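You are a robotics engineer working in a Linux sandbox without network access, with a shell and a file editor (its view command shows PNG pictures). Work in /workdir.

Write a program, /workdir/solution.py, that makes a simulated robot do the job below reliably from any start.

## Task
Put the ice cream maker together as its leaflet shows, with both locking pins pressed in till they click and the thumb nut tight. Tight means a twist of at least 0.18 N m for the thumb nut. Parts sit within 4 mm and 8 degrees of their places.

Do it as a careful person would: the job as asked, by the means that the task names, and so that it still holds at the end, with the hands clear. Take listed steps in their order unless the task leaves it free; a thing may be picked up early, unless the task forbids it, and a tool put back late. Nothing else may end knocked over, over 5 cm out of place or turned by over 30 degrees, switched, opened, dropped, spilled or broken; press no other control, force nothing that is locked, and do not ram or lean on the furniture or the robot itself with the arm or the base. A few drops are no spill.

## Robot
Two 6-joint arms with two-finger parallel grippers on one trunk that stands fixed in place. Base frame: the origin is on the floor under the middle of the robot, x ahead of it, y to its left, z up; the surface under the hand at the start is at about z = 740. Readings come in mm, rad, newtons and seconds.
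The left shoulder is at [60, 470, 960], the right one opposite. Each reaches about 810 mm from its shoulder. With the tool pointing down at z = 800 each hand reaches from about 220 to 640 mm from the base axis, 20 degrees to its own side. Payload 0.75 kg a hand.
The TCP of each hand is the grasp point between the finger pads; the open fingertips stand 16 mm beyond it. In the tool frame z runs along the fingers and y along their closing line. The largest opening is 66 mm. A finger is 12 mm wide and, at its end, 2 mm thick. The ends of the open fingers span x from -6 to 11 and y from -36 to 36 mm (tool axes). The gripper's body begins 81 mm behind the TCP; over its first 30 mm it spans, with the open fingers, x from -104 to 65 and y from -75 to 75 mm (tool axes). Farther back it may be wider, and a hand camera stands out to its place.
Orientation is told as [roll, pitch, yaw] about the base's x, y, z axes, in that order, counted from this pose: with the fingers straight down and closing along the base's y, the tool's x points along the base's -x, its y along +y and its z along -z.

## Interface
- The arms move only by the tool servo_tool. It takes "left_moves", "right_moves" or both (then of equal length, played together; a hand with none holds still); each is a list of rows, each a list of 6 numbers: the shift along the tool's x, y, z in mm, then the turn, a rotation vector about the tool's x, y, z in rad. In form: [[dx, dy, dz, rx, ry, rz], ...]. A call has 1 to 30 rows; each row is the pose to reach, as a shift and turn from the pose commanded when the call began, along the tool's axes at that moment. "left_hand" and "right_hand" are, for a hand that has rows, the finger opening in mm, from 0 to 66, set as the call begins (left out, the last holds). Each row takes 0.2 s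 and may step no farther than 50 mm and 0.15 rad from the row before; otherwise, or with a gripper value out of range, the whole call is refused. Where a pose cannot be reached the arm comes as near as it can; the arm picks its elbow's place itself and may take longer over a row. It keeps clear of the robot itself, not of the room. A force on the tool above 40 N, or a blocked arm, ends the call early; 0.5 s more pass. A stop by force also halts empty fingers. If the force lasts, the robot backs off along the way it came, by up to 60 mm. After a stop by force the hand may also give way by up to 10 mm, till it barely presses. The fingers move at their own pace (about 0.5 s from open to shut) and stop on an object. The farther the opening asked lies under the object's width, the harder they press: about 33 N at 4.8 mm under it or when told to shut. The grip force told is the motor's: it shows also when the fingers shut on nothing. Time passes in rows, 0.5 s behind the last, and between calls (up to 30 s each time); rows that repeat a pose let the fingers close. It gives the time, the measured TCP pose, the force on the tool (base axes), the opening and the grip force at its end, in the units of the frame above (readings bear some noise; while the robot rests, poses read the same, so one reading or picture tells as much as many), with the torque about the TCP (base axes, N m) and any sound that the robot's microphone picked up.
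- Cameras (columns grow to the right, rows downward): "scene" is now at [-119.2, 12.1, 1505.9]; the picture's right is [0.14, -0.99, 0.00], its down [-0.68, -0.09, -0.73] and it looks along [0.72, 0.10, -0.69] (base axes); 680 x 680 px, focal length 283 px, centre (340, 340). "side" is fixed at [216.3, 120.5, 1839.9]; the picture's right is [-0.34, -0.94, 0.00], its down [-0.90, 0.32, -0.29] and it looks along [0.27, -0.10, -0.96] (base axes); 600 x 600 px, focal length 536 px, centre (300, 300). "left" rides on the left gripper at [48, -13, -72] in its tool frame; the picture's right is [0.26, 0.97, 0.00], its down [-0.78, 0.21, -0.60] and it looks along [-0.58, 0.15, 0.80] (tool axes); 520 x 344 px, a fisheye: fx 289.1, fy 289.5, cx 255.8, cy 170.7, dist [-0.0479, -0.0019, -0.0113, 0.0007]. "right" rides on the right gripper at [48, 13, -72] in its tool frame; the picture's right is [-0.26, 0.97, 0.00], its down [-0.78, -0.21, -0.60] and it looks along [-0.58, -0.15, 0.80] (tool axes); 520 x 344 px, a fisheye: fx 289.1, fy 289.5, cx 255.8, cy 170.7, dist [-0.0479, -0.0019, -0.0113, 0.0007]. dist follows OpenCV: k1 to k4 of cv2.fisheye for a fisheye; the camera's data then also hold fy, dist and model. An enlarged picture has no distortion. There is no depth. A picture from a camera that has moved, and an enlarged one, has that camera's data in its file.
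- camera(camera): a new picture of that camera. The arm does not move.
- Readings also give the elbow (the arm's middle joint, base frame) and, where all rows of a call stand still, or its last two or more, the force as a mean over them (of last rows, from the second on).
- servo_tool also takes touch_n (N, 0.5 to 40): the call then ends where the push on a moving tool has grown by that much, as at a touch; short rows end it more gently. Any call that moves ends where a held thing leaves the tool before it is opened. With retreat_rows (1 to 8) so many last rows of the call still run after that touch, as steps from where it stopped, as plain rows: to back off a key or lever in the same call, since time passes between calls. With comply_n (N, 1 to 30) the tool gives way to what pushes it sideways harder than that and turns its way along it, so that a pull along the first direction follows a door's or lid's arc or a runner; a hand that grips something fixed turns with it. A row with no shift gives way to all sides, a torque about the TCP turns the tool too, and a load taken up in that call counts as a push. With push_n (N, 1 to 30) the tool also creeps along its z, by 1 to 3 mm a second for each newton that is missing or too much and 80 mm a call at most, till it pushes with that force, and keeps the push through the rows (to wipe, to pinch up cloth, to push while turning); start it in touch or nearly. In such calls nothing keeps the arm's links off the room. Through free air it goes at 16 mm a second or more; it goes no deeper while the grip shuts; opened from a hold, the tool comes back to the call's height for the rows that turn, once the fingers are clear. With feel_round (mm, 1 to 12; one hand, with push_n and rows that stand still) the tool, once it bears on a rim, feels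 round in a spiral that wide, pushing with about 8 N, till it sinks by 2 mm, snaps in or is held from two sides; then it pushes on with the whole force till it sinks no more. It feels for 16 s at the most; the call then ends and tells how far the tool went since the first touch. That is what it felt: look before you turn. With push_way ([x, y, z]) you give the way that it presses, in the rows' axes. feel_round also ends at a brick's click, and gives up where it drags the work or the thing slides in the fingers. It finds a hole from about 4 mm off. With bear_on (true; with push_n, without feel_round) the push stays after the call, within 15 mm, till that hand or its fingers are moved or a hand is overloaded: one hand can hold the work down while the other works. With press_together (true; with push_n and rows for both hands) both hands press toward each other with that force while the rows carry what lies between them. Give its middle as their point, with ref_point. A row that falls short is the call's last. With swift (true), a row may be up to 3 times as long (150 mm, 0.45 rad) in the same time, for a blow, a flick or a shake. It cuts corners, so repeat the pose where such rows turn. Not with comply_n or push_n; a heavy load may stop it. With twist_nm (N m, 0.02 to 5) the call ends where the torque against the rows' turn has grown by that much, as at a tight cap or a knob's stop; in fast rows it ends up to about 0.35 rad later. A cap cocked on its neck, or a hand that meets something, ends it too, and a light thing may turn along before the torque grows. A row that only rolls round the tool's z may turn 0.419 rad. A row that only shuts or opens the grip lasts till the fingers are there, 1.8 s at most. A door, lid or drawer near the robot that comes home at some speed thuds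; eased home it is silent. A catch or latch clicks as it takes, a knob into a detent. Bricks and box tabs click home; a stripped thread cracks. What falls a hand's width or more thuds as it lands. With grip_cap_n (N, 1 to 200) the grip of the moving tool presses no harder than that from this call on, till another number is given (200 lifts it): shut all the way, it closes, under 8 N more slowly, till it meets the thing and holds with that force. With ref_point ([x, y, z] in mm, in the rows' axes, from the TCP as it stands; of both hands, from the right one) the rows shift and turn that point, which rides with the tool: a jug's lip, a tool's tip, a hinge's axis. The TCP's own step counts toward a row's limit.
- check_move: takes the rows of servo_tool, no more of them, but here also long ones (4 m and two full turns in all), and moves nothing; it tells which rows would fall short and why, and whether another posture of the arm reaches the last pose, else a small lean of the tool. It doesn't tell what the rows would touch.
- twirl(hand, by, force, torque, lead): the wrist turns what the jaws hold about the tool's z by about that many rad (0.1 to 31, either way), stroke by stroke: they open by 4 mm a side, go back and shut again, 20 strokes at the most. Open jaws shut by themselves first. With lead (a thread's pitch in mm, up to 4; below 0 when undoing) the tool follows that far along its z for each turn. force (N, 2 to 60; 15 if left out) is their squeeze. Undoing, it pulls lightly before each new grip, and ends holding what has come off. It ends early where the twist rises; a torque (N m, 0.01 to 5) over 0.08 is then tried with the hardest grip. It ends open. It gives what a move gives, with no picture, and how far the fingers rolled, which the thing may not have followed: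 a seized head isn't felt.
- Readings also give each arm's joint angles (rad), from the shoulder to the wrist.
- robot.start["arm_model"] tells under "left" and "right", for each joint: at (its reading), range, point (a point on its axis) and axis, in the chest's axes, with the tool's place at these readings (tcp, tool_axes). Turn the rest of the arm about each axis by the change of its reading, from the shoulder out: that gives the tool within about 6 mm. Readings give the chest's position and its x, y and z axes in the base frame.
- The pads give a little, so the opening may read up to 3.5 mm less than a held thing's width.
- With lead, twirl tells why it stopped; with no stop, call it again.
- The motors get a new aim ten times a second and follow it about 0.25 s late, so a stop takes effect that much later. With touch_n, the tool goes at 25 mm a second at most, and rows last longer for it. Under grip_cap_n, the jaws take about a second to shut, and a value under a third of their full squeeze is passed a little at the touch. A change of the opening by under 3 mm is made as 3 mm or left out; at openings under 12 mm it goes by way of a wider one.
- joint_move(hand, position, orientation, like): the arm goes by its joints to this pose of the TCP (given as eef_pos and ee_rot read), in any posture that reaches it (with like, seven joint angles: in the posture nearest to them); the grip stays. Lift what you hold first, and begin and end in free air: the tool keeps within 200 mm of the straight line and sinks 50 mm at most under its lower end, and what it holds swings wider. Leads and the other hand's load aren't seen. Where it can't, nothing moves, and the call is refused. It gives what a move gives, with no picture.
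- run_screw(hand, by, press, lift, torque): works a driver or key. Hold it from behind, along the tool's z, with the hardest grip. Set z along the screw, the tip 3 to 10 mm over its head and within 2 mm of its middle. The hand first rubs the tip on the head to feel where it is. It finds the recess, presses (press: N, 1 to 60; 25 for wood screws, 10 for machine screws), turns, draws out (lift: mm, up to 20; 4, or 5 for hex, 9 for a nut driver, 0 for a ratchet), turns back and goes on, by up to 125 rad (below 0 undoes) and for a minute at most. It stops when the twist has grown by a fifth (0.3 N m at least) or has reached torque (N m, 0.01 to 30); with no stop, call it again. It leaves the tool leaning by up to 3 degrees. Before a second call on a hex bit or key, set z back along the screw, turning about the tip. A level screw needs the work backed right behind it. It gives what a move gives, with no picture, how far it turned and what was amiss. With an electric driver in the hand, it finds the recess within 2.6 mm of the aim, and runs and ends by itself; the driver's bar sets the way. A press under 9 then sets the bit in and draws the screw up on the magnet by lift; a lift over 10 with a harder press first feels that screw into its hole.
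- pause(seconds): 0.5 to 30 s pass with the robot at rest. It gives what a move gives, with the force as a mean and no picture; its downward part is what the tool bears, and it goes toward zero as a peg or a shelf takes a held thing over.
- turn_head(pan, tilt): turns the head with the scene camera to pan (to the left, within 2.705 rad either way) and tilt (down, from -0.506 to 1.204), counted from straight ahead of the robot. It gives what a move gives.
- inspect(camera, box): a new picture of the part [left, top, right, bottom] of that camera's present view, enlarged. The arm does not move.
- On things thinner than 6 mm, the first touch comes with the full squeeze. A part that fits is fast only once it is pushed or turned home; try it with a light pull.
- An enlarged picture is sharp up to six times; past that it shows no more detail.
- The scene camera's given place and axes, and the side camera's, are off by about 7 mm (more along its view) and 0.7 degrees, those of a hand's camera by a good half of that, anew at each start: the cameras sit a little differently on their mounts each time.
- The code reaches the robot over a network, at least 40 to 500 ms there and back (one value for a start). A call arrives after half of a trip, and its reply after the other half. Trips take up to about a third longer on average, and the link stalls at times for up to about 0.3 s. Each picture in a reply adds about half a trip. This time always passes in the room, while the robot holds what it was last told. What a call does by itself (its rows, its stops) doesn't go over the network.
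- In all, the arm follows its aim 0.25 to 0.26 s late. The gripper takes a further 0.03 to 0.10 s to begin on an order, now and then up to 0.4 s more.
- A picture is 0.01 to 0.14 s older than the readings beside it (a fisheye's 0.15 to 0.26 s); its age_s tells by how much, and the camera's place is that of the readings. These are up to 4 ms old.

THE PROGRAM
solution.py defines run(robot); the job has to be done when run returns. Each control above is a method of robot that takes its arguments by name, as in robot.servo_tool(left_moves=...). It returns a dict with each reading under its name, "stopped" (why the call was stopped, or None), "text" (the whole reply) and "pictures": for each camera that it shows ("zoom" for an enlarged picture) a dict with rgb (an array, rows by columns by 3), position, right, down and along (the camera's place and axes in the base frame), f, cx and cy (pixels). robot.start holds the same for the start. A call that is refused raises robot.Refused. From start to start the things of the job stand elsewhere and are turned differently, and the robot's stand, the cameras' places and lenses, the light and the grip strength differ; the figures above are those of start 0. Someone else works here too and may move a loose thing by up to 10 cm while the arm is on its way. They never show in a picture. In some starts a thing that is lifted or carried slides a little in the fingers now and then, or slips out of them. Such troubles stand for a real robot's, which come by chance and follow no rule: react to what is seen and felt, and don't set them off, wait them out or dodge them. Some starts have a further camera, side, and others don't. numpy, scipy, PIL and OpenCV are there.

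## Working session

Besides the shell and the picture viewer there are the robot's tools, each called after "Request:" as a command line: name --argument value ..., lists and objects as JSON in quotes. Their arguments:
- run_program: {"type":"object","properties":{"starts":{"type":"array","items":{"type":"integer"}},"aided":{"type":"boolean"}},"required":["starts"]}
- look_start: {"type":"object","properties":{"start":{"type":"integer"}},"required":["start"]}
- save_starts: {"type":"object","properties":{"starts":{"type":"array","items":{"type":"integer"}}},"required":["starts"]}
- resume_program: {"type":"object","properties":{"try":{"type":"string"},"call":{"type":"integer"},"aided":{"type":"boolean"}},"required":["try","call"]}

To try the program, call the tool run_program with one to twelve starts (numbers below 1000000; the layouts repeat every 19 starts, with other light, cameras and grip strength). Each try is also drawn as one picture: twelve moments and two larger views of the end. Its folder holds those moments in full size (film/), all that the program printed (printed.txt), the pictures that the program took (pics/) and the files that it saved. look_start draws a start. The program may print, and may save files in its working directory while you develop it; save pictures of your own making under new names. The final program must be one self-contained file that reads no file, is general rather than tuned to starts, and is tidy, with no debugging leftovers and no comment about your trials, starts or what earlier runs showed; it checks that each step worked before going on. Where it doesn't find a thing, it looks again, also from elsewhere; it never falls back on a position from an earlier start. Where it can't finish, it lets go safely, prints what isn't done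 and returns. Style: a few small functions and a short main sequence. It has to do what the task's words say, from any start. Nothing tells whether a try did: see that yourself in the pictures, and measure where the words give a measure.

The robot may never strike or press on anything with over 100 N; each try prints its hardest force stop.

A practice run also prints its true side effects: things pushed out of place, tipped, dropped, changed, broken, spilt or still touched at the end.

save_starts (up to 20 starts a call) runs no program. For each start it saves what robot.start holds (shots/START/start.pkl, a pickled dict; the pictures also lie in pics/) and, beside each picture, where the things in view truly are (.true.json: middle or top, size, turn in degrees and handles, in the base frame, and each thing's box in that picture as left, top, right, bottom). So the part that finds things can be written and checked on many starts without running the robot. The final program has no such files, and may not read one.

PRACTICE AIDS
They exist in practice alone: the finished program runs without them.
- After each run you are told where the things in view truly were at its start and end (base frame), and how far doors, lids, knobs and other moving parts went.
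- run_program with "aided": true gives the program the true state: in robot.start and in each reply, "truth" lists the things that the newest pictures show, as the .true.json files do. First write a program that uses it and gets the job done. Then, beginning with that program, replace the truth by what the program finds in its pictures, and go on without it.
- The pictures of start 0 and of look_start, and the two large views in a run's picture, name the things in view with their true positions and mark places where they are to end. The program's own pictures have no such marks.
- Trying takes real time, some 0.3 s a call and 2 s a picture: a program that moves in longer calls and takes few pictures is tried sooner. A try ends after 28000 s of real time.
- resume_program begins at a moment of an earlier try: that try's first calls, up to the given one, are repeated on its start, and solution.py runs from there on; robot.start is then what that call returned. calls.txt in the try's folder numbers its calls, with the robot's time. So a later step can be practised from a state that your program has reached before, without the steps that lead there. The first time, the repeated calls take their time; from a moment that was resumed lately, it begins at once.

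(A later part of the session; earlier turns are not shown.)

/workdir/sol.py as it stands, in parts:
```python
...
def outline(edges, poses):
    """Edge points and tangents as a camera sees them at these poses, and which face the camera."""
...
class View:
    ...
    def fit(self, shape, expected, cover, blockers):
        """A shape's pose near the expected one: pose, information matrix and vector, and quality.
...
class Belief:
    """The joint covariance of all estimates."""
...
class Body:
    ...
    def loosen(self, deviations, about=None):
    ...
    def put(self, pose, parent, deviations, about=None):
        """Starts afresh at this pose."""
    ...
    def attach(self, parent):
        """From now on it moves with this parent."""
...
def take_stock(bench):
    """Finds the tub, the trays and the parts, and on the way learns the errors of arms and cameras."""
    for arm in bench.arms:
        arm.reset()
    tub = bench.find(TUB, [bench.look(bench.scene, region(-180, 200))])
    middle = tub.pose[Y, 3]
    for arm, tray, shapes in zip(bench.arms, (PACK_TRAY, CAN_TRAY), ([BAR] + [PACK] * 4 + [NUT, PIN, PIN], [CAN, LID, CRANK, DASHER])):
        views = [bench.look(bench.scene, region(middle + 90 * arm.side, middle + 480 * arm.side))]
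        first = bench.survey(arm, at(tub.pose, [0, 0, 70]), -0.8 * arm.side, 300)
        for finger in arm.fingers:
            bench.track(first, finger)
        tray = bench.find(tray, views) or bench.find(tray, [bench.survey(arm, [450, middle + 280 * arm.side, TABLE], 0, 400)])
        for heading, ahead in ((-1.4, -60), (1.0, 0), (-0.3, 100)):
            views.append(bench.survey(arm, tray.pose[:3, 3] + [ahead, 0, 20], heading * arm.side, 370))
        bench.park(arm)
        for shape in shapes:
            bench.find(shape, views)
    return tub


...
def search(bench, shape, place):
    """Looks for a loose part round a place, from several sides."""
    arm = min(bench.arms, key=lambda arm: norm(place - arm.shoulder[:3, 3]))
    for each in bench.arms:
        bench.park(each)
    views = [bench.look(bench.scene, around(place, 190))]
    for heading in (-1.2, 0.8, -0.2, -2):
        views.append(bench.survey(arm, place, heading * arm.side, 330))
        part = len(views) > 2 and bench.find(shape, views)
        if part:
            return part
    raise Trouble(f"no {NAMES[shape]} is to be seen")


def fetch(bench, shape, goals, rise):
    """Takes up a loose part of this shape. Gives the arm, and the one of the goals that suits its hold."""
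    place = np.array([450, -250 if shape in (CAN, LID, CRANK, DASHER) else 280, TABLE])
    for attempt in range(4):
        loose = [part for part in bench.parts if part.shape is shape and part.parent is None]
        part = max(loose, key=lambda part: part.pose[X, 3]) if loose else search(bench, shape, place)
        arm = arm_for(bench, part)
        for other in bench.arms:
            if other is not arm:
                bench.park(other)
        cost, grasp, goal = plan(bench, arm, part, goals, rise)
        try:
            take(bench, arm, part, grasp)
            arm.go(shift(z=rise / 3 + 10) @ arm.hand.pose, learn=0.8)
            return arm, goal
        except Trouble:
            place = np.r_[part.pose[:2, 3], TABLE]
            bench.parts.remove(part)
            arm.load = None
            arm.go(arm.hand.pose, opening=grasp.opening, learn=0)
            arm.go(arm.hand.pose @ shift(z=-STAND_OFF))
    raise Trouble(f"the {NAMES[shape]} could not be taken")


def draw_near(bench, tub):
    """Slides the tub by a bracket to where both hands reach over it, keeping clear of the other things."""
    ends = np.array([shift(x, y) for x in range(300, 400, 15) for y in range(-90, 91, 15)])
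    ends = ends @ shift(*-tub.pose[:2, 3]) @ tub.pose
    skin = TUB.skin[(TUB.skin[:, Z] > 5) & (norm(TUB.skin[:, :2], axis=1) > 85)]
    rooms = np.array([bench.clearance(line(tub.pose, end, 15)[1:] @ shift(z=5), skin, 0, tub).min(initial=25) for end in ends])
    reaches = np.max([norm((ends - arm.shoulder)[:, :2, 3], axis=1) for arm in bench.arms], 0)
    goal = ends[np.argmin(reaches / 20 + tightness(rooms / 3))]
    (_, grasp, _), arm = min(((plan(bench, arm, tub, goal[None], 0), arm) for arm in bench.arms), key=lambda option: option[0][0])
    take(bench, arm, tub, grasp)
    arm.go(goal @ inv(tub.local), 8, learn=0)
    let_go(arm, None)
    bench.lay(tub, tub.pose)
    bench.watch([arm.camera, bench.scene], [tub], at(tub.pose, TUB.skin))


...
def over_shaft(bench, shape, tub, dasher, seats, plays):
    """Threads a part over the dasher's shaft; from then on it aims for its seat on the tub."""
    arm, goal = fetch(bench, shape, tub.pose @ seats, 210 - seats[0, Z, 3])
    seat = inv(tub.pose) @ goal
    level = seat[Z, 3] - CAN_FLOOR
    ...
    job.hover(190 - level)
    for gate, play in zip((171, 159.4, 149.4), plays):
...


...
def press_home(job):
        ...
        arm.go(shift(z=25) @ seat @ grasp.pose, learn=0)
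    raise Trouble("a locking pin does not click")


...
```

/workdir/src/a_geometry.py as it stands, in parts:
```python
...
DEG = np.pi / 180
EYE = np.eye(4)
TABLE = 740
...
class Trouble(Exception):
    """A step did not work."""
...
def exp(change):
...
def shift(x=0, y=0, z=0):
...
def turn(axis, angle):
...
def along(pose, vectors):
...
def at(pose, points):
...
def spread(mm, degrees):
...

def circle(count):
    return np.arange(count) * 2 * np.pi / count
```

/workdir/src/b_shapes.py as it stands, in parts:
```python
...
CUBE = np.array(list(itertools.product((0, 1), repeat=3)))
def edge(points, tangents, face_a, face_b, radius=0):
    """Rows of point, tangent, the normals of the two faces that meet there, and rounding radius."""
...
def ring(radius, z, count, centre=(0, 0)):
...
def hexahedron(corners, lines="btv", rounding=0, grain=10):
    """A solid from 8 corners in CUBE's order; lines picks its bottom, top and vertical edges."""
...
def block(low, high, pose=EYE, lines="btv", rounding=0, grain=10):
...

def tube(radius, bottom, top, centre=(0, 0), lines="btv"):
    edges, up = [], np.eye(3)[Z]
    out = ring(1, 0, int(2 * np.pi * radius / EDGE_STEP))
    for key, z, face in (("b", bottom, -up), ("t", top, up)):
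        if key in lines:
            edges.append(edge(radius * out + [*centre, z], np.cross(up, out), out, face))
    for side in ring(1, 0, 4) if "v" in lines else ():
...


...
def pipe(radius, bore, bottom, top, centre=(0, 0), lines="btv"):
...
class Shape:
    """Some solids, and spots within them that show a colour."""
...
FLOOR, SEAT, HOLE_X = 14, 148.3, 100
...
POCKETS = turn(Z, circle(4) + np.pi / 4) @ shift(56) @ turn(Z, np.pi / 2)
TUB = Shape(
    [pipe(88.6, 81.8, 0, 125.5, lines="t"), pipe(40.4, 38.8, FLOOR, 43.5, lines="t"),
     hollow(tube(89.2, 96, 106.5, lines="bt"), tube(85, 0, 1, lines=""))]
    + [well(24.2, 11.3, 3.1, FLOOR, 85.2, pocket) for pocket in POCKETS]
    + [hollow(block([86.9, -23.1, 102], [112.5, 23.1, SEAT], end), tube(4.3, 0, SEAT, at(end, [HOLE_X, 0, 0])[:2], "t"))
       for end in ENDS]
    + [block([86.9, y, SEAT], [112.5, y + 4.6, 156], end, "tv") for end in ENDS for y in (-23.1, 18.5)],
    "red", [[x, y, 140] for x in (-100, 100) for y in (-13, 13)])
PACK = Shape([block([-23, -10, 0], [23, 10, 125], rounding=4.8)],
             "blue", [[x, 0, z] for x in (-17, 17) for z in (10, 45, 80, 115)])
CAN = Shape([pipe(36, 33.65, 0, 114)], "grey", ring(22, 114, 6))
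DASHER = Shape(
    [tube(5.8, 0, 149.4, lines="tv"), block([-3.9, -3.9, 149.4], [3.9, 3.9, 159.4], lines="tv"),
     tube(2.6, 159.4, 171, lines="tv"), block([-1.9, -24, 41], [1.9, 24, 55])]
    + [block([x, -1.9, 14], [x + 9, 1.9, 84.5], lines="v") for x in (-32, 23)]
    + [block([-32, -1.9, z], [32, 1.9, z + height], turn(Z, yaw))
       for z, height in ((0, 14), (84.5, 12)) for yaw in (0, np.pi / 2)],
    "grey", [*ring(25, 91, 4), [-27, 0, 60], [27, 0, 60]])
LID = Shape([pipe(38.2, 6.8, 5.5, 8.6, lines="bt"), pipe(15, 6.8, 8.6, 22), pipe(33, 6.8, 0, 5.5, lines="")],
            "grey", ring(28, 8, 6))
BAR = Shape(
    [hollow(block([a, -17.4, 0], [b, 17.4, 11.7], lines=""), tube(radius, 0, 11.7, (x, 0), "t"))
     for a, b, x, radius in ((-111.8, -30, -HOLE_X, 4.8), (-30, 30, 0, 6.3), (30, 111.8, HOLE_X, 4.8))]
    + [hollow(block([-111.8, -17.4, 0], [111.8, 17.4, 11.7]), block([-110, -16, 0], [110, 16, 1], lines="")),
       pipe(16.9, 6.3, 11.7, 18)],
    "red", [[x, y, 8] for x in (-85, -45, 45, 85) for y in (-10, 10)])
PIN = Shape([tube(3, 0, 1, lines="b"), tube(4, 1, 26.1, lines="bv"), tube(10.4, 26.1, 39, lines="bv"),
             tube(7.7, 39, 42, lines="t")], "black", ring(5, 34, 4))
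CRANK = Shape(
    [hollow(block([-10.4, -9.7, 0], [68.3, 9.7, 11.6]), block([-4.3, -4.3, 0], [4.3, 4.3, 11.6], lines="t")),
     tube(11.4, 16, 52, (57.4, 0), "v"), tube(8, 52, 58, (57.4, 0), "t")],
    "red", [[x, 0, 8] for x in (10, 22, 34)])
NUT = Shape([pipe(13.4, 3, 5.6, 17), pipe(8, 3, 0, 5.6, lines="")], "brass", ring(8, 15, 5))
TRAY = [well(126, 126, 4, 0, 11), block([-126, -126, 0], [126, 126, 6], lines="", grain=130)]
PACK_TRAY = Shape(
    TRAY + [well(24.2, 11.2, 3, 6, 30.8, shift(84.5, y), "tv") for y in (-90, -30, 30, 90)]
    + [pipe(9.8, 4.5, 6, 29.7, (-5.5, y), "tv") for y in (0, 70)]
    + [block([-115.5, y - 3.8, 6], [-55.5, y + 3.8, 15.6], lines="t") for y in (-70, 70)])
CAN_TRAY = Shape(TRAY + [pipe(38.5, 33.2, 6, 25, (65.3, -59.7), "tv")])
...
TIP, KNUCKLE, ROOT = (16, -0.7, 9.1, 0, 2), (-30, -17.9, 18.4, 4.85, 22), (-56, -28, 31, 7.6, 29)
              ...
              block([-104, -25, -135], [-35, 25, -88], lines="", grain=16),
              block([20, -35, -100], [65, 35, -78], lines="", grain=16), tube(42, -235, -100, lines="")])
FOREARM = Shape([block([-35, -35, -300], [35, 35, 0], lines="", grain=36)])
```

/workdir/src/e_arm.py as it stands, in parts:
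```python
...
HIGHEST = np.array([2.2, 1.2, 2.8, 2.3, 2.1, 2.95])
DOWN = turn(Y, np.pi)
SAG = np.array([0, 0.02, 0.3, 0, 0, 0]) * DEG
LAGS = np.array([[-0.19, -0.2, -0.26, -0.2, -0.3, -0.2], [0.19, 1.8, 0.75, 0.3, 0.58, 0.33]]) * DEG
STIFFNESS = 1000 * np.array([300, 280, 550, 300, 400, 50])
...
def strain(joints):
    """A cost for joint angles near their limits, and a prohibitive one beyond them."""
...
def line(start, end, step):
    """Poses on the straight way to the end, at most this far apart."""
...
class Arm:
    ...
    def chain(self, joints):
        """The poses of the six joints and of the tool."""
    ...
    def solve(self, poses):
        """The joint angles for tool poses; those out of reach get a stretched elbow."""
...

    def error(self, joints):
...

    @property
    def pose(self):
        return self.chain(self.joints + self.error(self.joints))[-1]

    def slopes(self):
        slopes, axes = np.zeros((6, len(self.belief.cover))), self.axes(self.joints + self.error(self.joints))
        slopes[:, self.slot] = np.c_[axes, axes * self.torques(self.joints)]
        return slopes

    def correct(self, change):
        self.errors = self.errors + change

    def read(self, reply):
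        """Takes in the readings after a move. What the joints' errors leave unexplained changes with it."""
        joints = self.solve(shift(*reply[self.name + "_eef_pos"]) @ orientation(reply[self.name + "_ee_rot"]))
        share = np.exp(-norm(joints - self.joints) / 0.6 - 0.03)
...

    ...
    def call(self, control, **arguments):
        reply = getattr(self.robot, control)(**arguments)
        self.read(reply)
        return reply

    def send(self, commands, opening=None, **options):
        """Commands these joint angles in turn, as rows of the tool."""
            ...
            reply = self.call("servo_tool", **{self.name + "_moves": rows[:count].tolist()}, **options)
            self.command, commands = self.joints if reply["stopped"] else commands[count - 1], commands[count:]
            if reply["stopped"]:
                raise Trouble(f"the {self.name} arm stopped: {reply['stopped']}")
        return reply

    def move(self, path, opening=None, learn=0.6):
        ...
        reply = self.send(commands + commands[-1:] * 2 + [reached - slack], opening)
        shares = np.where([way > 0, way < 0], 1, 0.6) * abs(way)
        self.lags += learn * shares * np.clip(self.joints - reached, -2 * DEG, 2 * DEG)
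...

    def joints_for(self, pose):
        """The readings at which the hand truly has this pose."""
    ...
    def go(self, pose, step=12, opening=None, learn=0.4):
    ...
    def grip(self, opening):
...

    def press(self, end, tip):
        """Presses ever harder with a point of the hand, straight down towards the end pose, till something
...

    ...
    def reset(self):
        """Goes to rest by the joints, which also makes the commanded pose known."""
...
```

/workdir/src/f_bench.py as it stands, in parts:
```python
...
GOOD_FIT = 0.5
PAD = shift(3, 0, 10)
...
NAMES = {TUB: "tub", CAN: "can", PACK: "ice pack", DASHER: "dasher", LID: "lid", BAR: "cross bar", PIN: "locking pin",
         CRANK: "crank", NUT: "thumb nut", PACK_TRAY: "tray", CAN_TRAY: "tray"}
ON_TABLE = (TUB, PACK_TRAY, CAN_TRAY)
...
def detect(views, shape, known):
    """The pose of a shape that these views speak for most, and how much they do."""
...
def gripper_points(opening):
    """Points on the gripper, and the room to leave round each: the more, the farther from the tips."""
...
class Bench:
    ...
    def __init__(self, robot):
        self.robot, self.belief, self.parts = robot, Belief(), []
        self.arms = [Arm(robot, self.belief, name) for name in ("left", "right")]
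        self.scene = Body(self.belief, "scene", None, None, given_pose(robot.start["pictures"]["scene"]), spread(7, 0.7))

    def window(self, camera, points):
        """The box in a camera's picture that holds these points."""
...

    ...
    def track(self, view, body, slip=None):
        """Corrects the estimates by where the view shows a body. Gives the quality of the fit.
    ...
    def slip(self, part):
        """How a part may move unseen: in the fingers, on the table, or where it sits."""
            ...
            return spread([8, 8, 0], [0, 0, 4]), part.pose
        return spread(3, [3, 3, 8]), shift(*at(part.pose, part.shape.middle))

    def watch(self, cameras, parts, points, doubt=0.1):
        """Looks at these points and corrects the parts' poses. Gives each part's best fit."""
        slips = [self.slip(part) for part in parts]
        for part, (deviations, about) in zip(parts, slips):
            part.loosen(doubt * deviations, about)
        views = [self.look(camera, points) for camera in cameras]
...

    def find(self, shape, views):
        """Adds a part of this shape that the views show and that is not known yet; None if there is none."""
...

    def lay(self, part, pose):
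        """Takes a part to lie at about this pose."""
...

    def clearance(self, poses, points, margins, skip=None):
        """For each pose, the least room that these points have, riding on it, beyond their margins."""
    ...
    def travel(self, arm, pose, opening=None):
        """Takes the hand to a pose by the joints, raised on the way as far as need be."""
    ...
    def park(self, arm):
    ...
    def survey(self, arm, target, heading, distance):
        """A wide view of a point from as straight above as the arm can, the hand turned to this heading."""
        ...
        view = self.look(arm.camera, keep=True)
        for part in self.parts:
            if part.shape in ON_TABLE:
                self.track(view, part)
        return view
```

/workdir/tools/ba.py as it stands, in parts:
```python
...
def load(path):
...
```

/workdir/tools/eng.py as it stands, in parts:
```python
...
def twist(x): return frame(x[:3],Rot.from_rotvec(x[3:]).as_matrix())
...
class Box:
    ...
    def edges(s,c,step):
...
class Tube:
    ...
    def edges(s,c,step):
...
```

```bash
cd /workdir; mkdir -p old/v1; cp src/*.py old/v1/; python3 - <<'E'
import re
def sub(f,a,b,n=1):
    s=open(f).read(); assert a in s,(f,a); open(f,'w').write(s.replace(a,b) if n==0 else s.replace(a,b,n))
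f='src/b_shapes.py'
sub(f,'''    for key, z, face in (("b", bottom, -up), ("t", top, up)):
        if key in lines:
            edges.append(edge(radius * out + [*centre, z], np.cross(up, out), out, face))''','''    for key, z, face, rounding in (("b", bottom, -up, 0), ("t", top, up, 0), ("s", top, up, 0.01)):
        if key in lines:
            edges.append(edge(radius * out + [*centre, z], np.cross(up, out), out, face, rounding))''')
sub(f,'''def tube(radius, bottom, top, centre=(0, 0), lines="btv"):
''','''def tube(radius, bottom, top, centre=(0, 0), lines="btv"):
    """An upright cylinder; "s" in lines is a smooth top edge, which shows only as an outline."""
''')
sub(f,'tube(4.3, 0, SEAT','tube(4.6, 0, SEAT')
sub(f,'''    + [block([86.9, y, SEAT], [112.5, y + 4.6, 156], end, "tv") for end in ENDS for y in (-23.1, 18.5)],''',
'''    + [hexahedron(at(end, [[(86.9, 112.5)[i], side * (inner[k], 23.1)[j], levels[k]] for i, j, k in CUBE]), lines)
       for end in ENDS for side in (-1, 1)
       for inner, levels, lines in (((18.2, 18.2), (SEAT, 153), "v"), ((18.2, 21), (153, 156), "tv"))],''')
sub(f,'CAN = Shape([pipe(36, 33.65, 0, 114)]','CAN = Shape([pipe(36, 33.65, 0, 114.6)]')
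sub(f,'tube(5.8, 0, 149.4','tube(5.95, 0, 149.4')
sub(f,'pipe(38.2, 6.8, 5.5, 8.6, lines="bt"), pipe(15, 6.8, 8.6, 22), pipe(33, 6.8, 0, 5.5','pipe(38.2, 7, 5.5, 8.6, lines="bt"), pipe(15, 7, 8.6, 22), pipe(33, 7, 0, 5.5')
sub(f,'tube(10.4, 26.1, 39, lines="bv")','tube(10.4, 26.1, 39, lines="bsv")')
sub(f,'tube(11.4, 16, 52','tube(11.2, 16, 52')
sub(f,'NUT = Shape([pipe(13.4, 3, 5.6, 17), pipe(8, 3, 0, 5.6, lines="")]','NUT = Shape([pipe(13.4, 3.4, 8, 17), pipe(8, 3.4, 0, 8, lines="")]')
sub(f,'''              block([20, -35, -100], [65, 35, -78], lines="", grain=16), tube''','''              block([20, -35, -100], [65, 35, -78], lines="", grain=16),
              block([38, -24, -82], [60, 24, -64], lines="", grain=24), tube''')

f='src/e_arm.py'
sub(f,'''        reply = getattr(self.robot, control)(**arguments)
        self.read(reply)''','''        try:
            reply = getattr(self.robot, control)(**arguments)
        except self.robot.Refused as refusal:
            raise Trouble(f"the {self.name} arm refused: {refusal}")
        self.read(reply)''')
sub(f,'''            self.command, commands = self.joints if reply["stopped"] else commands[count - 1], commands[count:]
            if reply["stopped"]:
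                raise''','''            self.command, commands = commands[count - 1], commands[count:]
            if reply["stopped"]:
                self.command = self.joints - self.lags.mean(0)
                raise''')
sub(f,'''        shares = np.where([way > 0''','''        if self.load and self.opening < 1:
            raise Trouble(f"the {self.load.name} has slipped out")
        shares = np.where([way > 0''')
sub(f,'''    def press(self, end, tip):''','''    def roll(self, angle):
        """Turns the last joint alone, unless it meets a rising twist. Gives the twist at the end, in N m."""
        rows = np.outer(np.r_[np.arange(0.12, angle, 0.12), angle, angle], ROLL)
        reply = self.call("servo_tool", **{self.name + "_moves": rows.tolist()}, twist_nm=0.15)
        self.command = np.r_[self.command[:5], self.joints[5] if reply["stopped"] else self.command[5] + angle]
        return -self.chain(self.joints)[-1][:3, Z] @ reply[self.name + "_ft_torque"]

    def press(self, end, tip):''')
sub(f,'''DOWN = turn(Y, np.pi)
''','''DOWN = turn(Y, np.pi)
ROLL = np.eye(6)[5]
''')

f='src/f_bench.py'
sub(f,'''        self.robot, self.belief, self.parts = robot, Belief(), []
''','''        self.robot, self.belief, self.parts = robot, Belief(), []
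        self.locked, self.missed, self.last_seen = [], [], {}
''')
sub(f,'''    def window(self, camera, points):''','''    @property
    def tub(self):
        return self.parts[0]

    def loose(self, *shapes):
        return [part for part in self.parts if part.shape in shapes and part.parent is None]

    def fitted(self, shape):
        return [part for part in self.parts if part.shape is shape and part.parent in self.parts]

    def forget(self, part):
        self.parts.remove(part)
        self.last_seen[part.shape] = np.r_[part.pose[:2, 3], TABLE]

    def window(self, camera, points):''')
sub(f,'''        return spread(3, [3, 3, 8]), shift''','''        if part.shape is DASHER and self.fitted(BAR):
            return spread(1, [0.2, 0.2, 8]), part.pose
        return spread(3, [3, 3, 8]), shift''')
sub(f,'''        """Looks at these points and corrects the parts' poses. Gives each part's best fit."""
        slips = [self.slip(part) for part in parts]
        for part, (deviations, about) in zip(parts, slips):
            part.loosen(doubt * deviations, about)''','''        """Looks at these points and corrects the parts' poses. Gives each part's best fit."""
        slips = [self.slip(part) for part in parts]
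        for part, (deviations, about) in zip(parts, slips):
            part.loosen((0.1 if part.shape in ON_TABLE else doubt) * deviations, about)''')
sub(f,'''    def lay(self, part, pose):''','''    def relocate(self, thing):
        """Finds the tub or a tray anew if it is no longer where it was."""
        view = self.look(self.scene, around(at(thing.pose, thing.shape.middle), 240))
        if (self.track(view, thing, self.slip(thing)) or 1) < GOOD_FIT:
            pose, support = detect([view], thing.shape, [part for part in self.loose(*NAMES) if part is not thing])
            if support > 0.25:
                self.lay(thing, min(pose @ ENDS[:1 + (thing is self.tub)], key=lambda each: norm(each - thing.pose)))
                self.track(view, thing)

    def lay(self, part, pose):''')
sub(f,'''        for part in self.parts:
            if part.shape in ON_TABLE:
                self.track(view, part)''','''        for thing in self.loose(*ON_TABLE):
            self.track(view, thing)''')
f='src/a_geometry.py'
sub(f,'''def circle(count):
    return np.arange(count) * 2 * np.pi / count
''','''def circle(count):
    return np.arange(count) * 2 * np.pi / count


def around(point, radius):
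    return np.asarray(point) + radius * np.r_[np.eye(3), -np.eye(3)]


def apart(pose, other):
    """The distance between poses, seen from above."""
    return norm((pose - other)[..., :2, 3], axis=-1)
''')
E
cat > src/g_steps.py <<'E'
# ---------------------------------------------------------------- taking hold

STAND_OFF = 50
ROUND, SQUARE = turn(Z, circle(24)), turn(Z, circle(4))


class Grasp:
    """A way to hold a part: the hand's pose on it, its width there, the play for the open fingers, a cost."""

    def __init__(self, pose, width, play, cost):
        self.pose, self.width, self.opening, self.cost = pose, width, min(66, width + 2 * play), cost


def grasps(point, width, yaws, pitches=range(-40, 41, 8), plays=(8, 4), cost=0, pad=PAD):
    """The grasps at a point, turned about the part's axis and leaning about the closing line."""
    return [Grasp(turn(Z, yaw) @ shift(*point) @ turn(Y, pitch * DEG) @ turn(Z, flip) @ DOWN @ inv(pad),
                  width, play, cost + (pitch / max(pitches)) ** 2 + 2 / play)
            for yaw in yaws for pitch in pitches for flip in circle(2) for play in plays]


GRASPS = {
    TUB: grasps([HOLE_X, 0, 143], 47.5, circle(2), plays=[9]),
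    CAN: grasps([0, 34.8, 100], 2.4, circle(24), plays=[8]),
    PACK: grasps([0, 0, 114], 20, [0]) + grasps([0, 0, 112], 46, [np.pi / 2], cost=0.5),
    DASHER: grasps([0, 0, 132], 11.6, circle(24) / 2, plays=[9]),
    LID: grasps([0, 0, 17.5], 29.5, circle(12) / 2, plays=[8]),
    BAR: grasps([0, 0, 8.5], 34.8, [0]),
    PIN: grasps([0, 0, 33.5], 20.4, circle(36) / 2, range(-100, 101, 10), (5, 2.5))
    + [Grasp(each @ shift(11, 0, 34) @ turn(X, side) @ turn(Y, -np.pi / 2) @ inv(PAD), 15.5, 1.5, 6)
       for each in ROUND for side in (-np.pi / 2, np.pi / 2)],
    CRANK: grasps([8, 0, 8.5], 19.4, [0]),
    NUT: grasps([0, 0, 11], 26.4, circle(24) / 2, range(-32, 33, 8), (7, 3.5), pad=shift(1.5, 0, 10)),
}
PRESSES = [Grasp(each @ shift(z=42) @ turn(Y, pitch * DEG) @ DOWN @ shift(-TIP[2 if pitch < 0 else 1], 0, -TIP[0]),
                 0, 0, (pitch / 15) ** 2) for each in ROUND for pitch in (-25, -15, 15, 25)]
FORKS = [Grasp(shift(57.4, 0, 32) @ turn(Z, yaw * DEG) @ turn(Y, 80 * DEG) @ each @ DOWN @ inv(PAD), 22.4, 8, (yaw / 40) ** 2)
         for yaw in range(-40, 41, 10) for each in ENDS]


def tightness(room):
    """A cost for little room."""
    return 2 * np.exp(-np.maximum(room, 0) / 2) + 5 * np.maximum(-room, 0)


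def reach_costs(arm, hands, rise):
    """What it costs the arm to bring the hand to these poses along its axis, and up or down by rise."""
    poses = hands, hands @ shift(z=-STAND_OFF), shift(z=rise) @ hands
    return np.max([strain(arm.solve(each) - arm.errors[:6]) for each in poses], 0)


def room_cost(bench, hand, opening, rise, skip):
    poses = np.array([hand, hand @ shift(z=-12), hand @ shift(z=-30), shift(z=rise) @ hand])
    return tightness(bench.clearance(poses, *gripper_points(opening), skip).min())


class Plan:
    """The cheapest grasp of a part and goal pose for it, and their cost. Grasps like failed ones cost more."""

    def __init__(self, bench, arm, part, goals, rise, options=None):
        options = options or GRASPS[part.shape]
        poses = np.array([grasp.pose for grasp in options])
        takes, puts = part.pose @ poses, goals[:, None] @ poses
        costs = reach_costs(arm, takes, min(rise, 40)) + [grasp.cost for grasp in options]
        costs += 8 * np.maximum(0, -(poses @ arm.mount)[:, Z, Z] - 0.82)
        costs += sum(4 * (norm(at(takes - missed, [0, 0, -40]), axis=1) < 12) for missed in bench.missed)
        costs = costs + reach_costs(arm, puts, rise) + 0.05 * abs(arm.solve(puts)[..., 5] - arm.solve(takes)[:, 5])
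        checked = set()
        while True:
            goal, k = np.unravel_index(costs.argmin(), costs.shape)
            if (goal, k) in checked or costs[goal, k] > 100:
                break
            if k in checked:
                costs[goal, k] += room_cost(bench, puts[goal, k], options[k].width + 8, rise, part)
            else:
                costs[:, k] += room_cost(bench, takes[k], options[k].opening, min(rise, 40), None)
            checked.add((goal, k) if k in checked else k)
        self.arm, self.part, self.grasp, self.goal, self.cost = arm, part, options[k], goals[goal], costs[goal, k]

    def hand_at(self, distance):
        return self.part.pose @ self.grasp.pose @ shift(z=-distance)


def cheapest(plans):
    plan = min(plans, key=lambda plan: plan.cost)
    if plan.cost > 100:
        raise Trouble(f"the {plan.part.name} is out of reach")
    return plan


def sight(bench, plan, radius):
    """Makes sure that the hand's camera shows the part about where it is thought to be."""
    part = plan.part
    points = np.r_[at(part.pose, part.shape.skin), around(at(part.pose, part.shape.middle), radius)]
    landmarks = [thing for thing in bench.loose(*ON_TABLE) if thing is not part and apart(thing.pose, part.pose) < 180]
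    if bench.watch([plan.arm.camera], landmarks + [part], points, 0.25)[-1] < GOOD_FIT:
        if part.shape not in ON_TABLE and part.parent is None:
            bench.forget(part)
        raise Trouble(f"the {part.name} is not where it was")


def stand_off(bench, plan):
    """Brings the open hand before a part and looks at it. Tells whether it was close to where it was expected."""
    bench.make_way(plan.arm)
    hand = plan.hand_at(STAND_OFF)
    bench.travel(plan.arm, hand, plan.grasp.opening)
    expected = at(plan.part.pose, plan.part.shape.skin)
    sight(bench, plan, 45)
    return norm(at(plan.part.pose, plan.part.shape.skin) - expected, axis=1).max() < 5


def close_in(bench, plan):
    """Brings the open fingers round the part."""
    arm = plan.arm
    arm.go(plan.hand_at(22))
    sight(bench, plan, 30)
    bench.missed.append(plan.hand_at(0))
    for limit in (1.5, 1.5, 2, 3.5):
        arm.go(plan.hand_at(0), 7)
        if norm((arm.hand.pose - plan.hand_at(0))[:3, 3]) < limit:
            return
    raise Trouble(f"the fingers do not get round the {plan.part.name}")


def take(bench, plan):
    """Closes the hand on the part."""
    arm, part = plan.arm, plan.part
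    close_in(bench, plan)
    arm.grip(0)
    if arm.opening < 1 or abs(arm.opening - plan.grasp.width) > 2.5:
        raise Trouble(f"the {part.name} is not well in the hand")
    bench.missed.pop()
    part.attach(arm.hand)
    part.loosen(spread(1.5, 3), arm.hand.pose @ PAD)
    arm.load, arm.unloaded_lags = part, arm.lags.copy()


def withdraw(arm):
    """Opens the hand a little and draws it back."""
    arm.go(arm.hand.pose, opening=min(66, arm.opening + 10), learn=0)
    arm.go(arm.hand.pose @ shift(z=-STAND_OFF))


def let_go(arm, parent):
    """What the hand held now rests on the parent."""
    part, arm.load, arm.lags = arm.load, None, arm.unloaded_lags
    part.attach(parent)
    withdraw(arm)


# ---------------------------------------------------------------- fitting in

class Insertion:
    """Brings a part straight down to its seat, a pose on a base."""

    def __init__(self, bench, arm, part, base, goal):
        self.bench, self.arm, self.part, self.base = bench, arm, part, base
        self.seat, self.offset = inv(base.pose) @ goal, EYE

    def hand_at(self, height):
        return self.base.pose @ shift(z=height) @ self.offset @ self.seat @ inv(self.part.local)

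    def miss(self):
        """How far the part is from its aim: sideways and in height."""
        x, y, z = (inv(self.base.pose @ self.offset @ self.seat) @ self.part.pose)[:3, 3]
        return np.hypot(x, y), z

    def look(self, doubt=0.1):
        parts = list(dict.fromkeys([self.bench.tub, self.base, self.part]))
        points = np.r_[at(self.part.pose, self.part.shape.skin), around(self.part.pose[:3, 3], 55)]
        fits = self.bench.watch([self.arm.camera, self.bench.scene], parts, points, doubt)
        if fits[0] < GOOD_FIT:
            raise Trouble("the tub is not where it was")
        if fits[-1] < GOOD_FIT:
            if self.part is not self.arm.load:
                self.bench.forget(self.part)
            raise Trouble(f"the {self.part.name} is not where it should be")

    def hover(self, height):
        self.bench.travel(self.arm, self.hand_at(height))
        self.look(0.3)

    def aim(self, height, play):
        for _ in range(5):
            if self.miss()[0] < play and abs(self.miss()[1] - height) < 2.5:
                break
            self.arm.go(self.hand_at(height), 8)

    def sink(self, end, push=5.5):
        """Goes down in short steps, unless the part bears on something. Tells whether it got to this height."""
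        height = self.miss()[1]
        while end < self.miss()[1] < height + push:
            height -= 3
            self.arm.go(self.hand_at(height), learn=0)
        return self.miss()[1] <= end

    def enter(self, gate, play, depth=4):
        """Gets the part past a height at which it meets a rim, trying round the aim if it bears there."""
        for attempt in range(12):
            if attempt or self.miss()[1] > gate + 8:
                self.arm.go(self.hand_at(gate + 6), 8)
                self.look()
            if attempt > 1:
                self.offset = shift(*at(turn(Z, 2.4 * attempt), [0.5 * np.sqrt(attempt - 1), 0, 0]))
            self.aim(gate + 4, play)
            if self.sink(gate - depth):
                return
        raise Trouble(f"the {self.part.name} does not go in")

    def lower(self):
        """Lowers the part till it rests."""
        if self.miss()[1] > 8:
            self.arm.go(self.hand_at(5), 5, learn=0)
        self.sink(-4, 4)

    def settle(self, proud=0):
        """Leaves the part on its seat, or this much over it, and makes sure that it sits there."""
        self.lower()
        let_go(self.arm, self.base)
        self.offset = EYE
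        self.look(0.4)
        sideways, height = self.miss()
        if sideways > 3.5 or height > 3.5 + proud or self.part.pose[Z, Z] < np.cos(12 * DEG):
            self.part.attach(None)
            raise Trouble(f"the {self.part.name} does not sit in its place")


E
cat > src/h_job.py <<'E'
# ---------------------------------------------------------------- fetching

STOCK = {PACK_TRAY: [BAR, PACK, PACK, PACK, PACK, NUT, PIN, PIN], CAN_TRAY: [CAN, LID, CRANK, DASHER]}
AWKWARD = 7


def region(y_from, y_to):
    return [[x, y, z] for x, z in ((210, TABLE), (680, TABLE), (680, TABLE + 150)) for y in (y_from, y_to)]


def search(bench, shape, places):
    """Looks for a thing round each of these places in turn, from several sides."""
    for place in places:
        arm = bench.nearest_arm(shift(*place))
        bench.make_way(None)
        views = [bench.look(bench.scene, around(place, 190))]
        for heading in (-1.2, 0.8, -0.2):
            views.append(bench.survey(arm, place, heading * arm.side, 330))
            part = len(views) > 2 and bench.find(shape, views)
            if part:
                return part
    raise Trouble(f"no {NAMES[shape]} is to be seen")


def likely_places(bench, shape):
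    """Where a part was seen last, its tray, and all round that."""
    tray, = bench.loose(*[tray for tray in STOCK if shape in STOCK[tray]])
    places = [tray.pose[:3, 3] + [x, y, 0] for x, y in ((0, 0), (-150, 0), (120, 0), (0, 170), (0, -170))]
    return [bench.last_seen[shape]] + places if shape in bench.last_seen else places


def spare_places(bench, arm, part):
    """Poses with room round them in which to put a part down on the tray, fit for taking it up again."""
    tray = min(bench.loose(*STOCK), key=lambda tray: apart(tray.pose, arm.shoulder))
    lying = turn(Y, np.pi / 2) @ turn(Z, circle(12)) if part.shape is PIN else EYE[None]
    rest = lying[0] @ shift(*-part.shape.middle)
    height = TRAY[1].planes[-1, 3] - at(rest, part.shape.skin)[:, Z].min()
    spots = tray.pose @ np.array([shift(x, y, height) for x in range(-90, 91, 15) for y in range(-90, 91, 15)])
    rooms = bench.clearance(shift(z=30 - height) @ spots, ring(min(part.shape.radius, 40) + 5, 0, 16), 0, part)
    spot = spots[np.argmin(tightness(rooms / 3) + abs(apart(spots, arm.shoulder) - 400) / 100)]
    toward = np.arctan2(*(arm.shoulder - spot)[[Y, X], 3])
    yaws = toward + (np.array([-50, 0, 50]) * DEG if part.shape is PIN else circle(8))
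    poses = shift(*spot[:3, 3]) @ turn(Z, yaws)[:, None] @ lying @ shift(*-part.shape.middle)
    return poses.reshape(-1, 4, 4)


def put_aside(bench, arm, goal):
    job = Insertion(bench, arm, arm.load, bench.tub, goal)
    bench.travel(arm, job.hand_at(40))
    job.lower()
    let_go(arm, None)
    bench.lay(job.part, goal)


def lift(bench, arm):
    """Raises what the hand holds clear of what stands round it."""
    lowest = at(arm.load.pose, arm.load.shape.skin)[:, Z].min()
    over_tub = apart(arm.load.pose, bench.tub.pose) < 115
    arm.go(shift(z=max(10, TABLE + (205 if over_tub else 55) - lowest)) @ arm.hand.pose, learn=0.8)


def fetch(bench, shape, goals, rise):
    """Takes up a part of this shape, first laying it better if need be. Gives the arm and the goal that suits the hold."""
    for attempt in range(6):
        parts = bench.loose(shape) or [search(bench, shape, likely_places(bench, shape))]
        direct = min((Plan(bench, bench.nearest_arm(part.pose), part, goals, rise) for part in parts), key=lambda plan: plan.cost)
        plan, arm = direct, direct.arm
        if direct.cost > AWKWARD:
            aside = Plan(bench, arm, direct.part, spare_places(bench, arm, direct.part), 40)
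            plan = aside if aside.cost + 1 + attempt < direct.cost else direct
        if stand_off(bench, cheapest([plan])) or attempt > 1:
            take(bench, plan)
            lift(bench, arm)
            if plan is direct:
                return arm, plan.goal
            put_aside(bench, arm, plan.goal)
    raise Trouble(f"the {NAMES[shape]} could not be taken")


# ---------------------------------------------------------------- the job

CAN_FLOOR = FLOOR + 4
NUT_SEAT = 161
SNUG, TIGHT = 0.16, 0.32


def take_stock(bench):
    """Finds the tub, the trays and the parts, and on the way learns the errors of arms and cameras."""
    bench.parts.clear()
    for arm in bench.arms:
        arm.reset()
    view = bench.look(bench.scene, region(-180, 200))
    tub = bench.find(TUB, [view]) or search(bench, TUB, [np.array([450, y, TABLE]) for y in (60, -60, 250, -250)])
    for arm, (tray, shapes) in zip(bench.arms, STOCK.items()):
        beside = tub.pose[Y, 3] + arm.side * np.array([90, 280, 480])
        views = [bench.look(bench.scene, region(*beside[::2]))]
        first = bench.survey(arm, at(tub.pose, [0, 0, 70]), -0.8 * arm.side, 300)
        for finger in arm.fingers:
            bench.track(first, finger)
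        tray = bench.find(tray, views) or search(bench, tray, [np.array([450, y, TABLE]) for y in beside[1:]])
        for heading, ahead in ((-1.4, -60), (1.0, 0), (-0.3, 100)):
            views.append(bench.survey(arm, tray.pose[:3, 3] + [ahead, 0, 20], heading * arm.side, 370))
        bench.make_way(None)
        for shape in shapes:
            bench.find(shape, views)


def draw_near(bench):
    """Slides the tub by a bracket to where both hands reach over it, keeping clear of the other things."""
    tub = bench.tub
    ends = np.array([shift(x, y) for x in range(300, 400, 15) for y in range(-90, 91, 15)])
    ends = np.r_[[tub.pose], ends @ shift(*-tub.pose[:2, 3]) @ tub.pose]
    skin = TUB.skin[(TUB.skin[:, Z] > 5) & (norm(TUB.skin[:, :2], axis=1) > 85)]
    costs = np.max([apart(ends, arm.shoulder) for arm in bench.arms], 0) / 20
    if costs[0] < costs.min() + 1.5:
        return
    costs[1:] += [1 + tightness(bench.clearance(line(tub.pose, end, 15)[1:] @ shift(z=5), skin, 0, tub).min(initial=25) / 3)
                  for end in ends[1:]]
    if costs.argmin():
        plan = cheapest(Plan(bench, arm, tub, ends[[costs.argmin()]], 0) for arm in bench.arms)
        stand_off(bench, plan)
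        take(bench, plan)
        plan.arm.go(plan.goal @ inv(tub.local), 8, learn=0)
        let_go(plan.arm, None)
        bench.lay(tub, tub.pose)
        if bench.watch([plan.arm.camera, bench.scene], [tub], at(tub.pose, TUB.skin))[0] < GOOD_FIT:
            raise Trouble("the tub has not come along")


def start_insertion(bench, shape, base, seats, height):
    arm, goal = fetch(bench, shape, base.pose @ seats.reshape(-1, 4, 4), height)
    job = Insertion(bench, arm, arm.load, base, goal)
    job.hover(height)
    return job


def vacant(bench, shape, seats):
    """Those seats on the tub that no part of this shape has taken."""
    return np.array([seat for seat in seats if all(apart(part.local, seat) > 40 for part in bench.fitted(shape))])


def fit_can(bench):
    job = start_insertion(bench, CAN, bench.tub, shift(z=FLOOR) @ ROUND, 135)
    job.enter(71, 2.5)
    job.enter(29.5, 1)
    job.settle()


def fit_pack(bench):
    job = start_insertion(bench, PACK, bench.tub, shift(z=FLOOR) @ vacant(bench, PACK, POCKETS)[:, None] @ ENDS, 135)
    job.enter(71, 1.2, 8)
    job.settle()


def fit_dasher(bench):
    job = start_insertion(bench, DASHER, bench.tub, shift(z=CAN_FLOOR) @ ENDS, 135)
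    job.enter(111, 0.8)
    job.enter(26.5, 1)
    job.settle()


def over_shaft(bench, shape, seats, plays):
    """Threads a part over the dasher's shaft; from then on it aims for its seat on the tub."""
    tub, dasher = bench.tub, bench.fitted(DASHER)[0]
    arm, goal = fetch(bench, shape, tub.pose @ seats, 210 - seats[0, Z, 3])
    seat = inv(tub.pose) @ goal
    level = seat[Z, 3] - CAN_FLOOR
    job = Insertion(bench, arm, arm.load, dasher, shift(*at(dasher.pose, [0, 0, level]) - goal[:3, 3]) @ goal)
    job.hover(190 - level)
    for gate, play in zip((171, 159.4, 149.4), plays):
        job.enter(gate - level, play)
    return Insertion(bench, arm, arm.load, tub, tub.pose @ seat)


def fit_lid(bench):
    job = over_shaft(bench, LID, shift(z=FLOOR + 109) @ ROUND, (2, 1, 0.8))
    job.enter(5.5, 0.7, 3.5)
    job.settle()


def fit_bar(bench):
    job = over_shaft(bench, BAR, shift(z=SEAT) @ ENDS, (2, 0.8, 0.6))
    job.enter(7.7, 0.8)
    job.settle()


def press_home(bench, pin):
    """Presses a pin in with the edge of the shut fingertips, till it clicks or is seen to be down."""
    seat = shift(np.sign(pin.local[X, 3]) * HOLE_X, 0, SEAT - 15)
    pin.local = pin.local @ turn(Z, -np.arctan2(pin.local[Y, X], pin.local[X, X]))
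    pin.put(pin.pose, bench.tub, spread(1, 2))
    plan = cheapest(Plan(bench, arm, pin, bench.tub.pose @ seat[None], 0, PRESSES) for arm in bench.arms)
    arm, top = plan.arm, np.array([0, 0, PIN.high[Z]])
    job = Insertion(bench, arm, pin, bench.tub, plan.goal)
    bench.make_way(arm)
    for _ in range(3):
        bench.travel(arm, shift(z=35) @ bench.tub.pose @ seat @ plan.grasp.pose, 0)
        job.look()
        if job.miss()[1] < 2:
            return bench.locked.append(pin)
        home = bench.tub.pose @ seat
        for height, learn in ((8, 0.4), (8, 0.4), (3, 0), (3, 0), (-1, 0)):
            arm.go(shift(*at(pin.pose, top) - at(home, top - [0, 0, height])) @ home @ plan.grasp.pose, 6, learn=learn)
        if arm.press(home @ plan.grasp.pose, at(inv(plan.grasp.pose), top)):
            pin.put(home, bench.tub, spread(0.5, 1))
        arm.go(shift(z=25) @ home @ plan.grasp.pose, learn=0)
    raise Trouble("a locking pin does not click")


def fit_pin(bench):
    if len(bench.fitted(PIN)) == len(bench.locked):
        holes = vacant(bench, PIN, ENDS @ shift(HOLE_X, 0, SEAT - 15))
        job = start_insertion(bench, PIN, bench.tub, holes[:, None] @ ROUND, 50)
        job.enter(26.7, 0.8)
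        job.enter(15, 0.6, 3)
        job.settle(proud=9)
    press_home(bench, next(pin for pin in bench.fitted(PIN) if pin not in bench.locked))


def fit_crank(bench):
    """Sets the crank on the shaft's square, along the bar and with its handle towards the right arm."""
    dasher = bench.fitted(DASHER)[0]
    seats = [seat for seat in shift(z=149.4) @ SQUARE if abs((dasher.local @ seat)[X, X]) > 0.7]
    job = start_insertion(bench, CRANK, dasher, min(seats, key=lambda seat: (dasher.pose @ seat)[:2, X] @ [0.64, 0.77]), 45)
    job.enter(21.6, 1.2)
    job.enter(10, 0.5)
    job.settle()


def stroke(arm):
    """Turns what the fingers hold through the wrist's range, slowly once it is snug. Gives the highest twist."""
    twists = [0]
    while arm.command[5] < 2.5 and max(twists) < TIGHT and sum(twist > SNUG for twist in twists) < 8:
        twists.append(arm.roll(min(2.6 - arm.command[5], 1.8 if twists[-1] < SNUG else 0.07)))
    return max(twists)


def tighten(bench, nut):
    """Screws the nut down while the other hand's fingers keep the crank from turning along."""
    (arm, holder), crank = bench.arms, bench.fitted(CRANK)[0]
    fork = cheapest([Plan(bench, holder, crank, crank.pose[None], 0, FORKS)])
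    stand_off(bench, fork)
    close_in(bench, fork)
    holder.grip(fork.grasp.width + 2)
    job = Insertion(bench, arm, nut, nut.parent, nut.parent.pose @ shift(z=NUT_SEAT))

    def over_nut(height):
        joints = np.r_[arm.joints_for(job.base.pose @ job.seat @ shift(z=19.5 + height) @ DOWN)[:5], -2.6]
        return arm.chain(joints + arm.error(joints))[-1] @ arm.hand.local

    bench.travel(arm, over_nut(50), 36)
    job.look()
    arm.go(over_nut(20))
    twists = [0, 0]
    while min(twists[-2:]) < TIGHT - 0.05 and len(twists) < 18:
        arm.send([np.r_[arm.command[:5], -2.6]])
        for _ in range(1 + (len(twists) == 2)):
            arm.go(over_nut(max(0, 5 - len(twists))), 8, learn=0.4 * (len(twists) == 2))
        arm.grip(0)
        if abs(arm.opening - 26) > 3:
            raise Trouble("the thumb nut is not between the fingers")
        twists.append(stroke(arm))
        arm.grip(35)
    arm.go(arm.hand.pose @ shift(z=-STAND_OFF))
    withdraw(holder)
    nut.put(job.base.pose @ job.seat, job.base, spread([0.5, 0.5, 2], 1))
    job.look()
    if min(twists[-2:]) < TIGHT - 0.05 or job.miss()[1] > 3:
        raise Trouble("the thumb nut is not tight")
    bench.locked.append(nut)


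def fit_nut(bench):
    if not bench.fitted(NUT):
        job = start_insertion(bench, NUT, bench.fitted(DASHER)[0], shift(z=NUT_SEAT) @ ROUND, 60)
        job.enter(10, 0.5, 3.5)
        job.settle(proud=5)
    tighten(bench, bench.fitted(NUT)[0])


def free_hand(bench, arm):
    """Puts down what the hand still holds, and takes it out of the way."""
    if arm.load and arm.load is not bench.tub and arm.grip(0) and arm.opening > 1:
        lift(bench, arm)
        places = spare_places(bench, arm, arm.load)
        hold = Grasp(inv(arm.load.local), arm.opening, 5, 0)
        put_aside(bench, arm, Plan(bench, arm, arm.load, places, 40, [hold]).goal)
    elif arm.load:
        part = arm.load
        let_go(arm, None)
        bench.lay(part, part.pose) if part is bench.tub else bench.forget(part)
    elif not arm.parked():
        withdraw(arm)
    bench.park(arm)
    arm.reset()


def recover(bench):
    """Frees both hands, and finds the tub and the trays anew if they were moved."""
    for arm in bench.arms:
        for _ in range(3):
            with contextlib.suppress(Trouble):
                free_hand(bench, arm)
                break
    for thing in bench.loose(*ON_TABLE):
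        bench.relocate(thing)


def persist(bench, step, done):
    """Does a step till it is done, starting over after each trouble."""
    for _ in range(10):
        try:
            while not done():
                step(bench)
            return
        except Trouble as trouble:
            print(trouble)
            recover(bench)
    raise Trouble("too many troubles")


LEAFLET = [(CAN, 1, fit_can), (PACK, 4, fit_pack), (DASHER, 1, fit_dasher), (LID, 1, fit_lid), (BAR, 1, fit_bar),
           (PIN, 2, fit_pin), (CRANK, 1, fit_crank), (NUT, 1, fit_nut)]


def undone(bench):
    """The leaflet's steps that are still to do."""
    def done(shape):
        return sum(part in bench.locked or shape not in (PIN, NUT) for part in bench.fitted(shape))
    return [(shape, step) for shape, count, step in LEAFLET if done(shape) < count]
E
```

```text
(no output)
```

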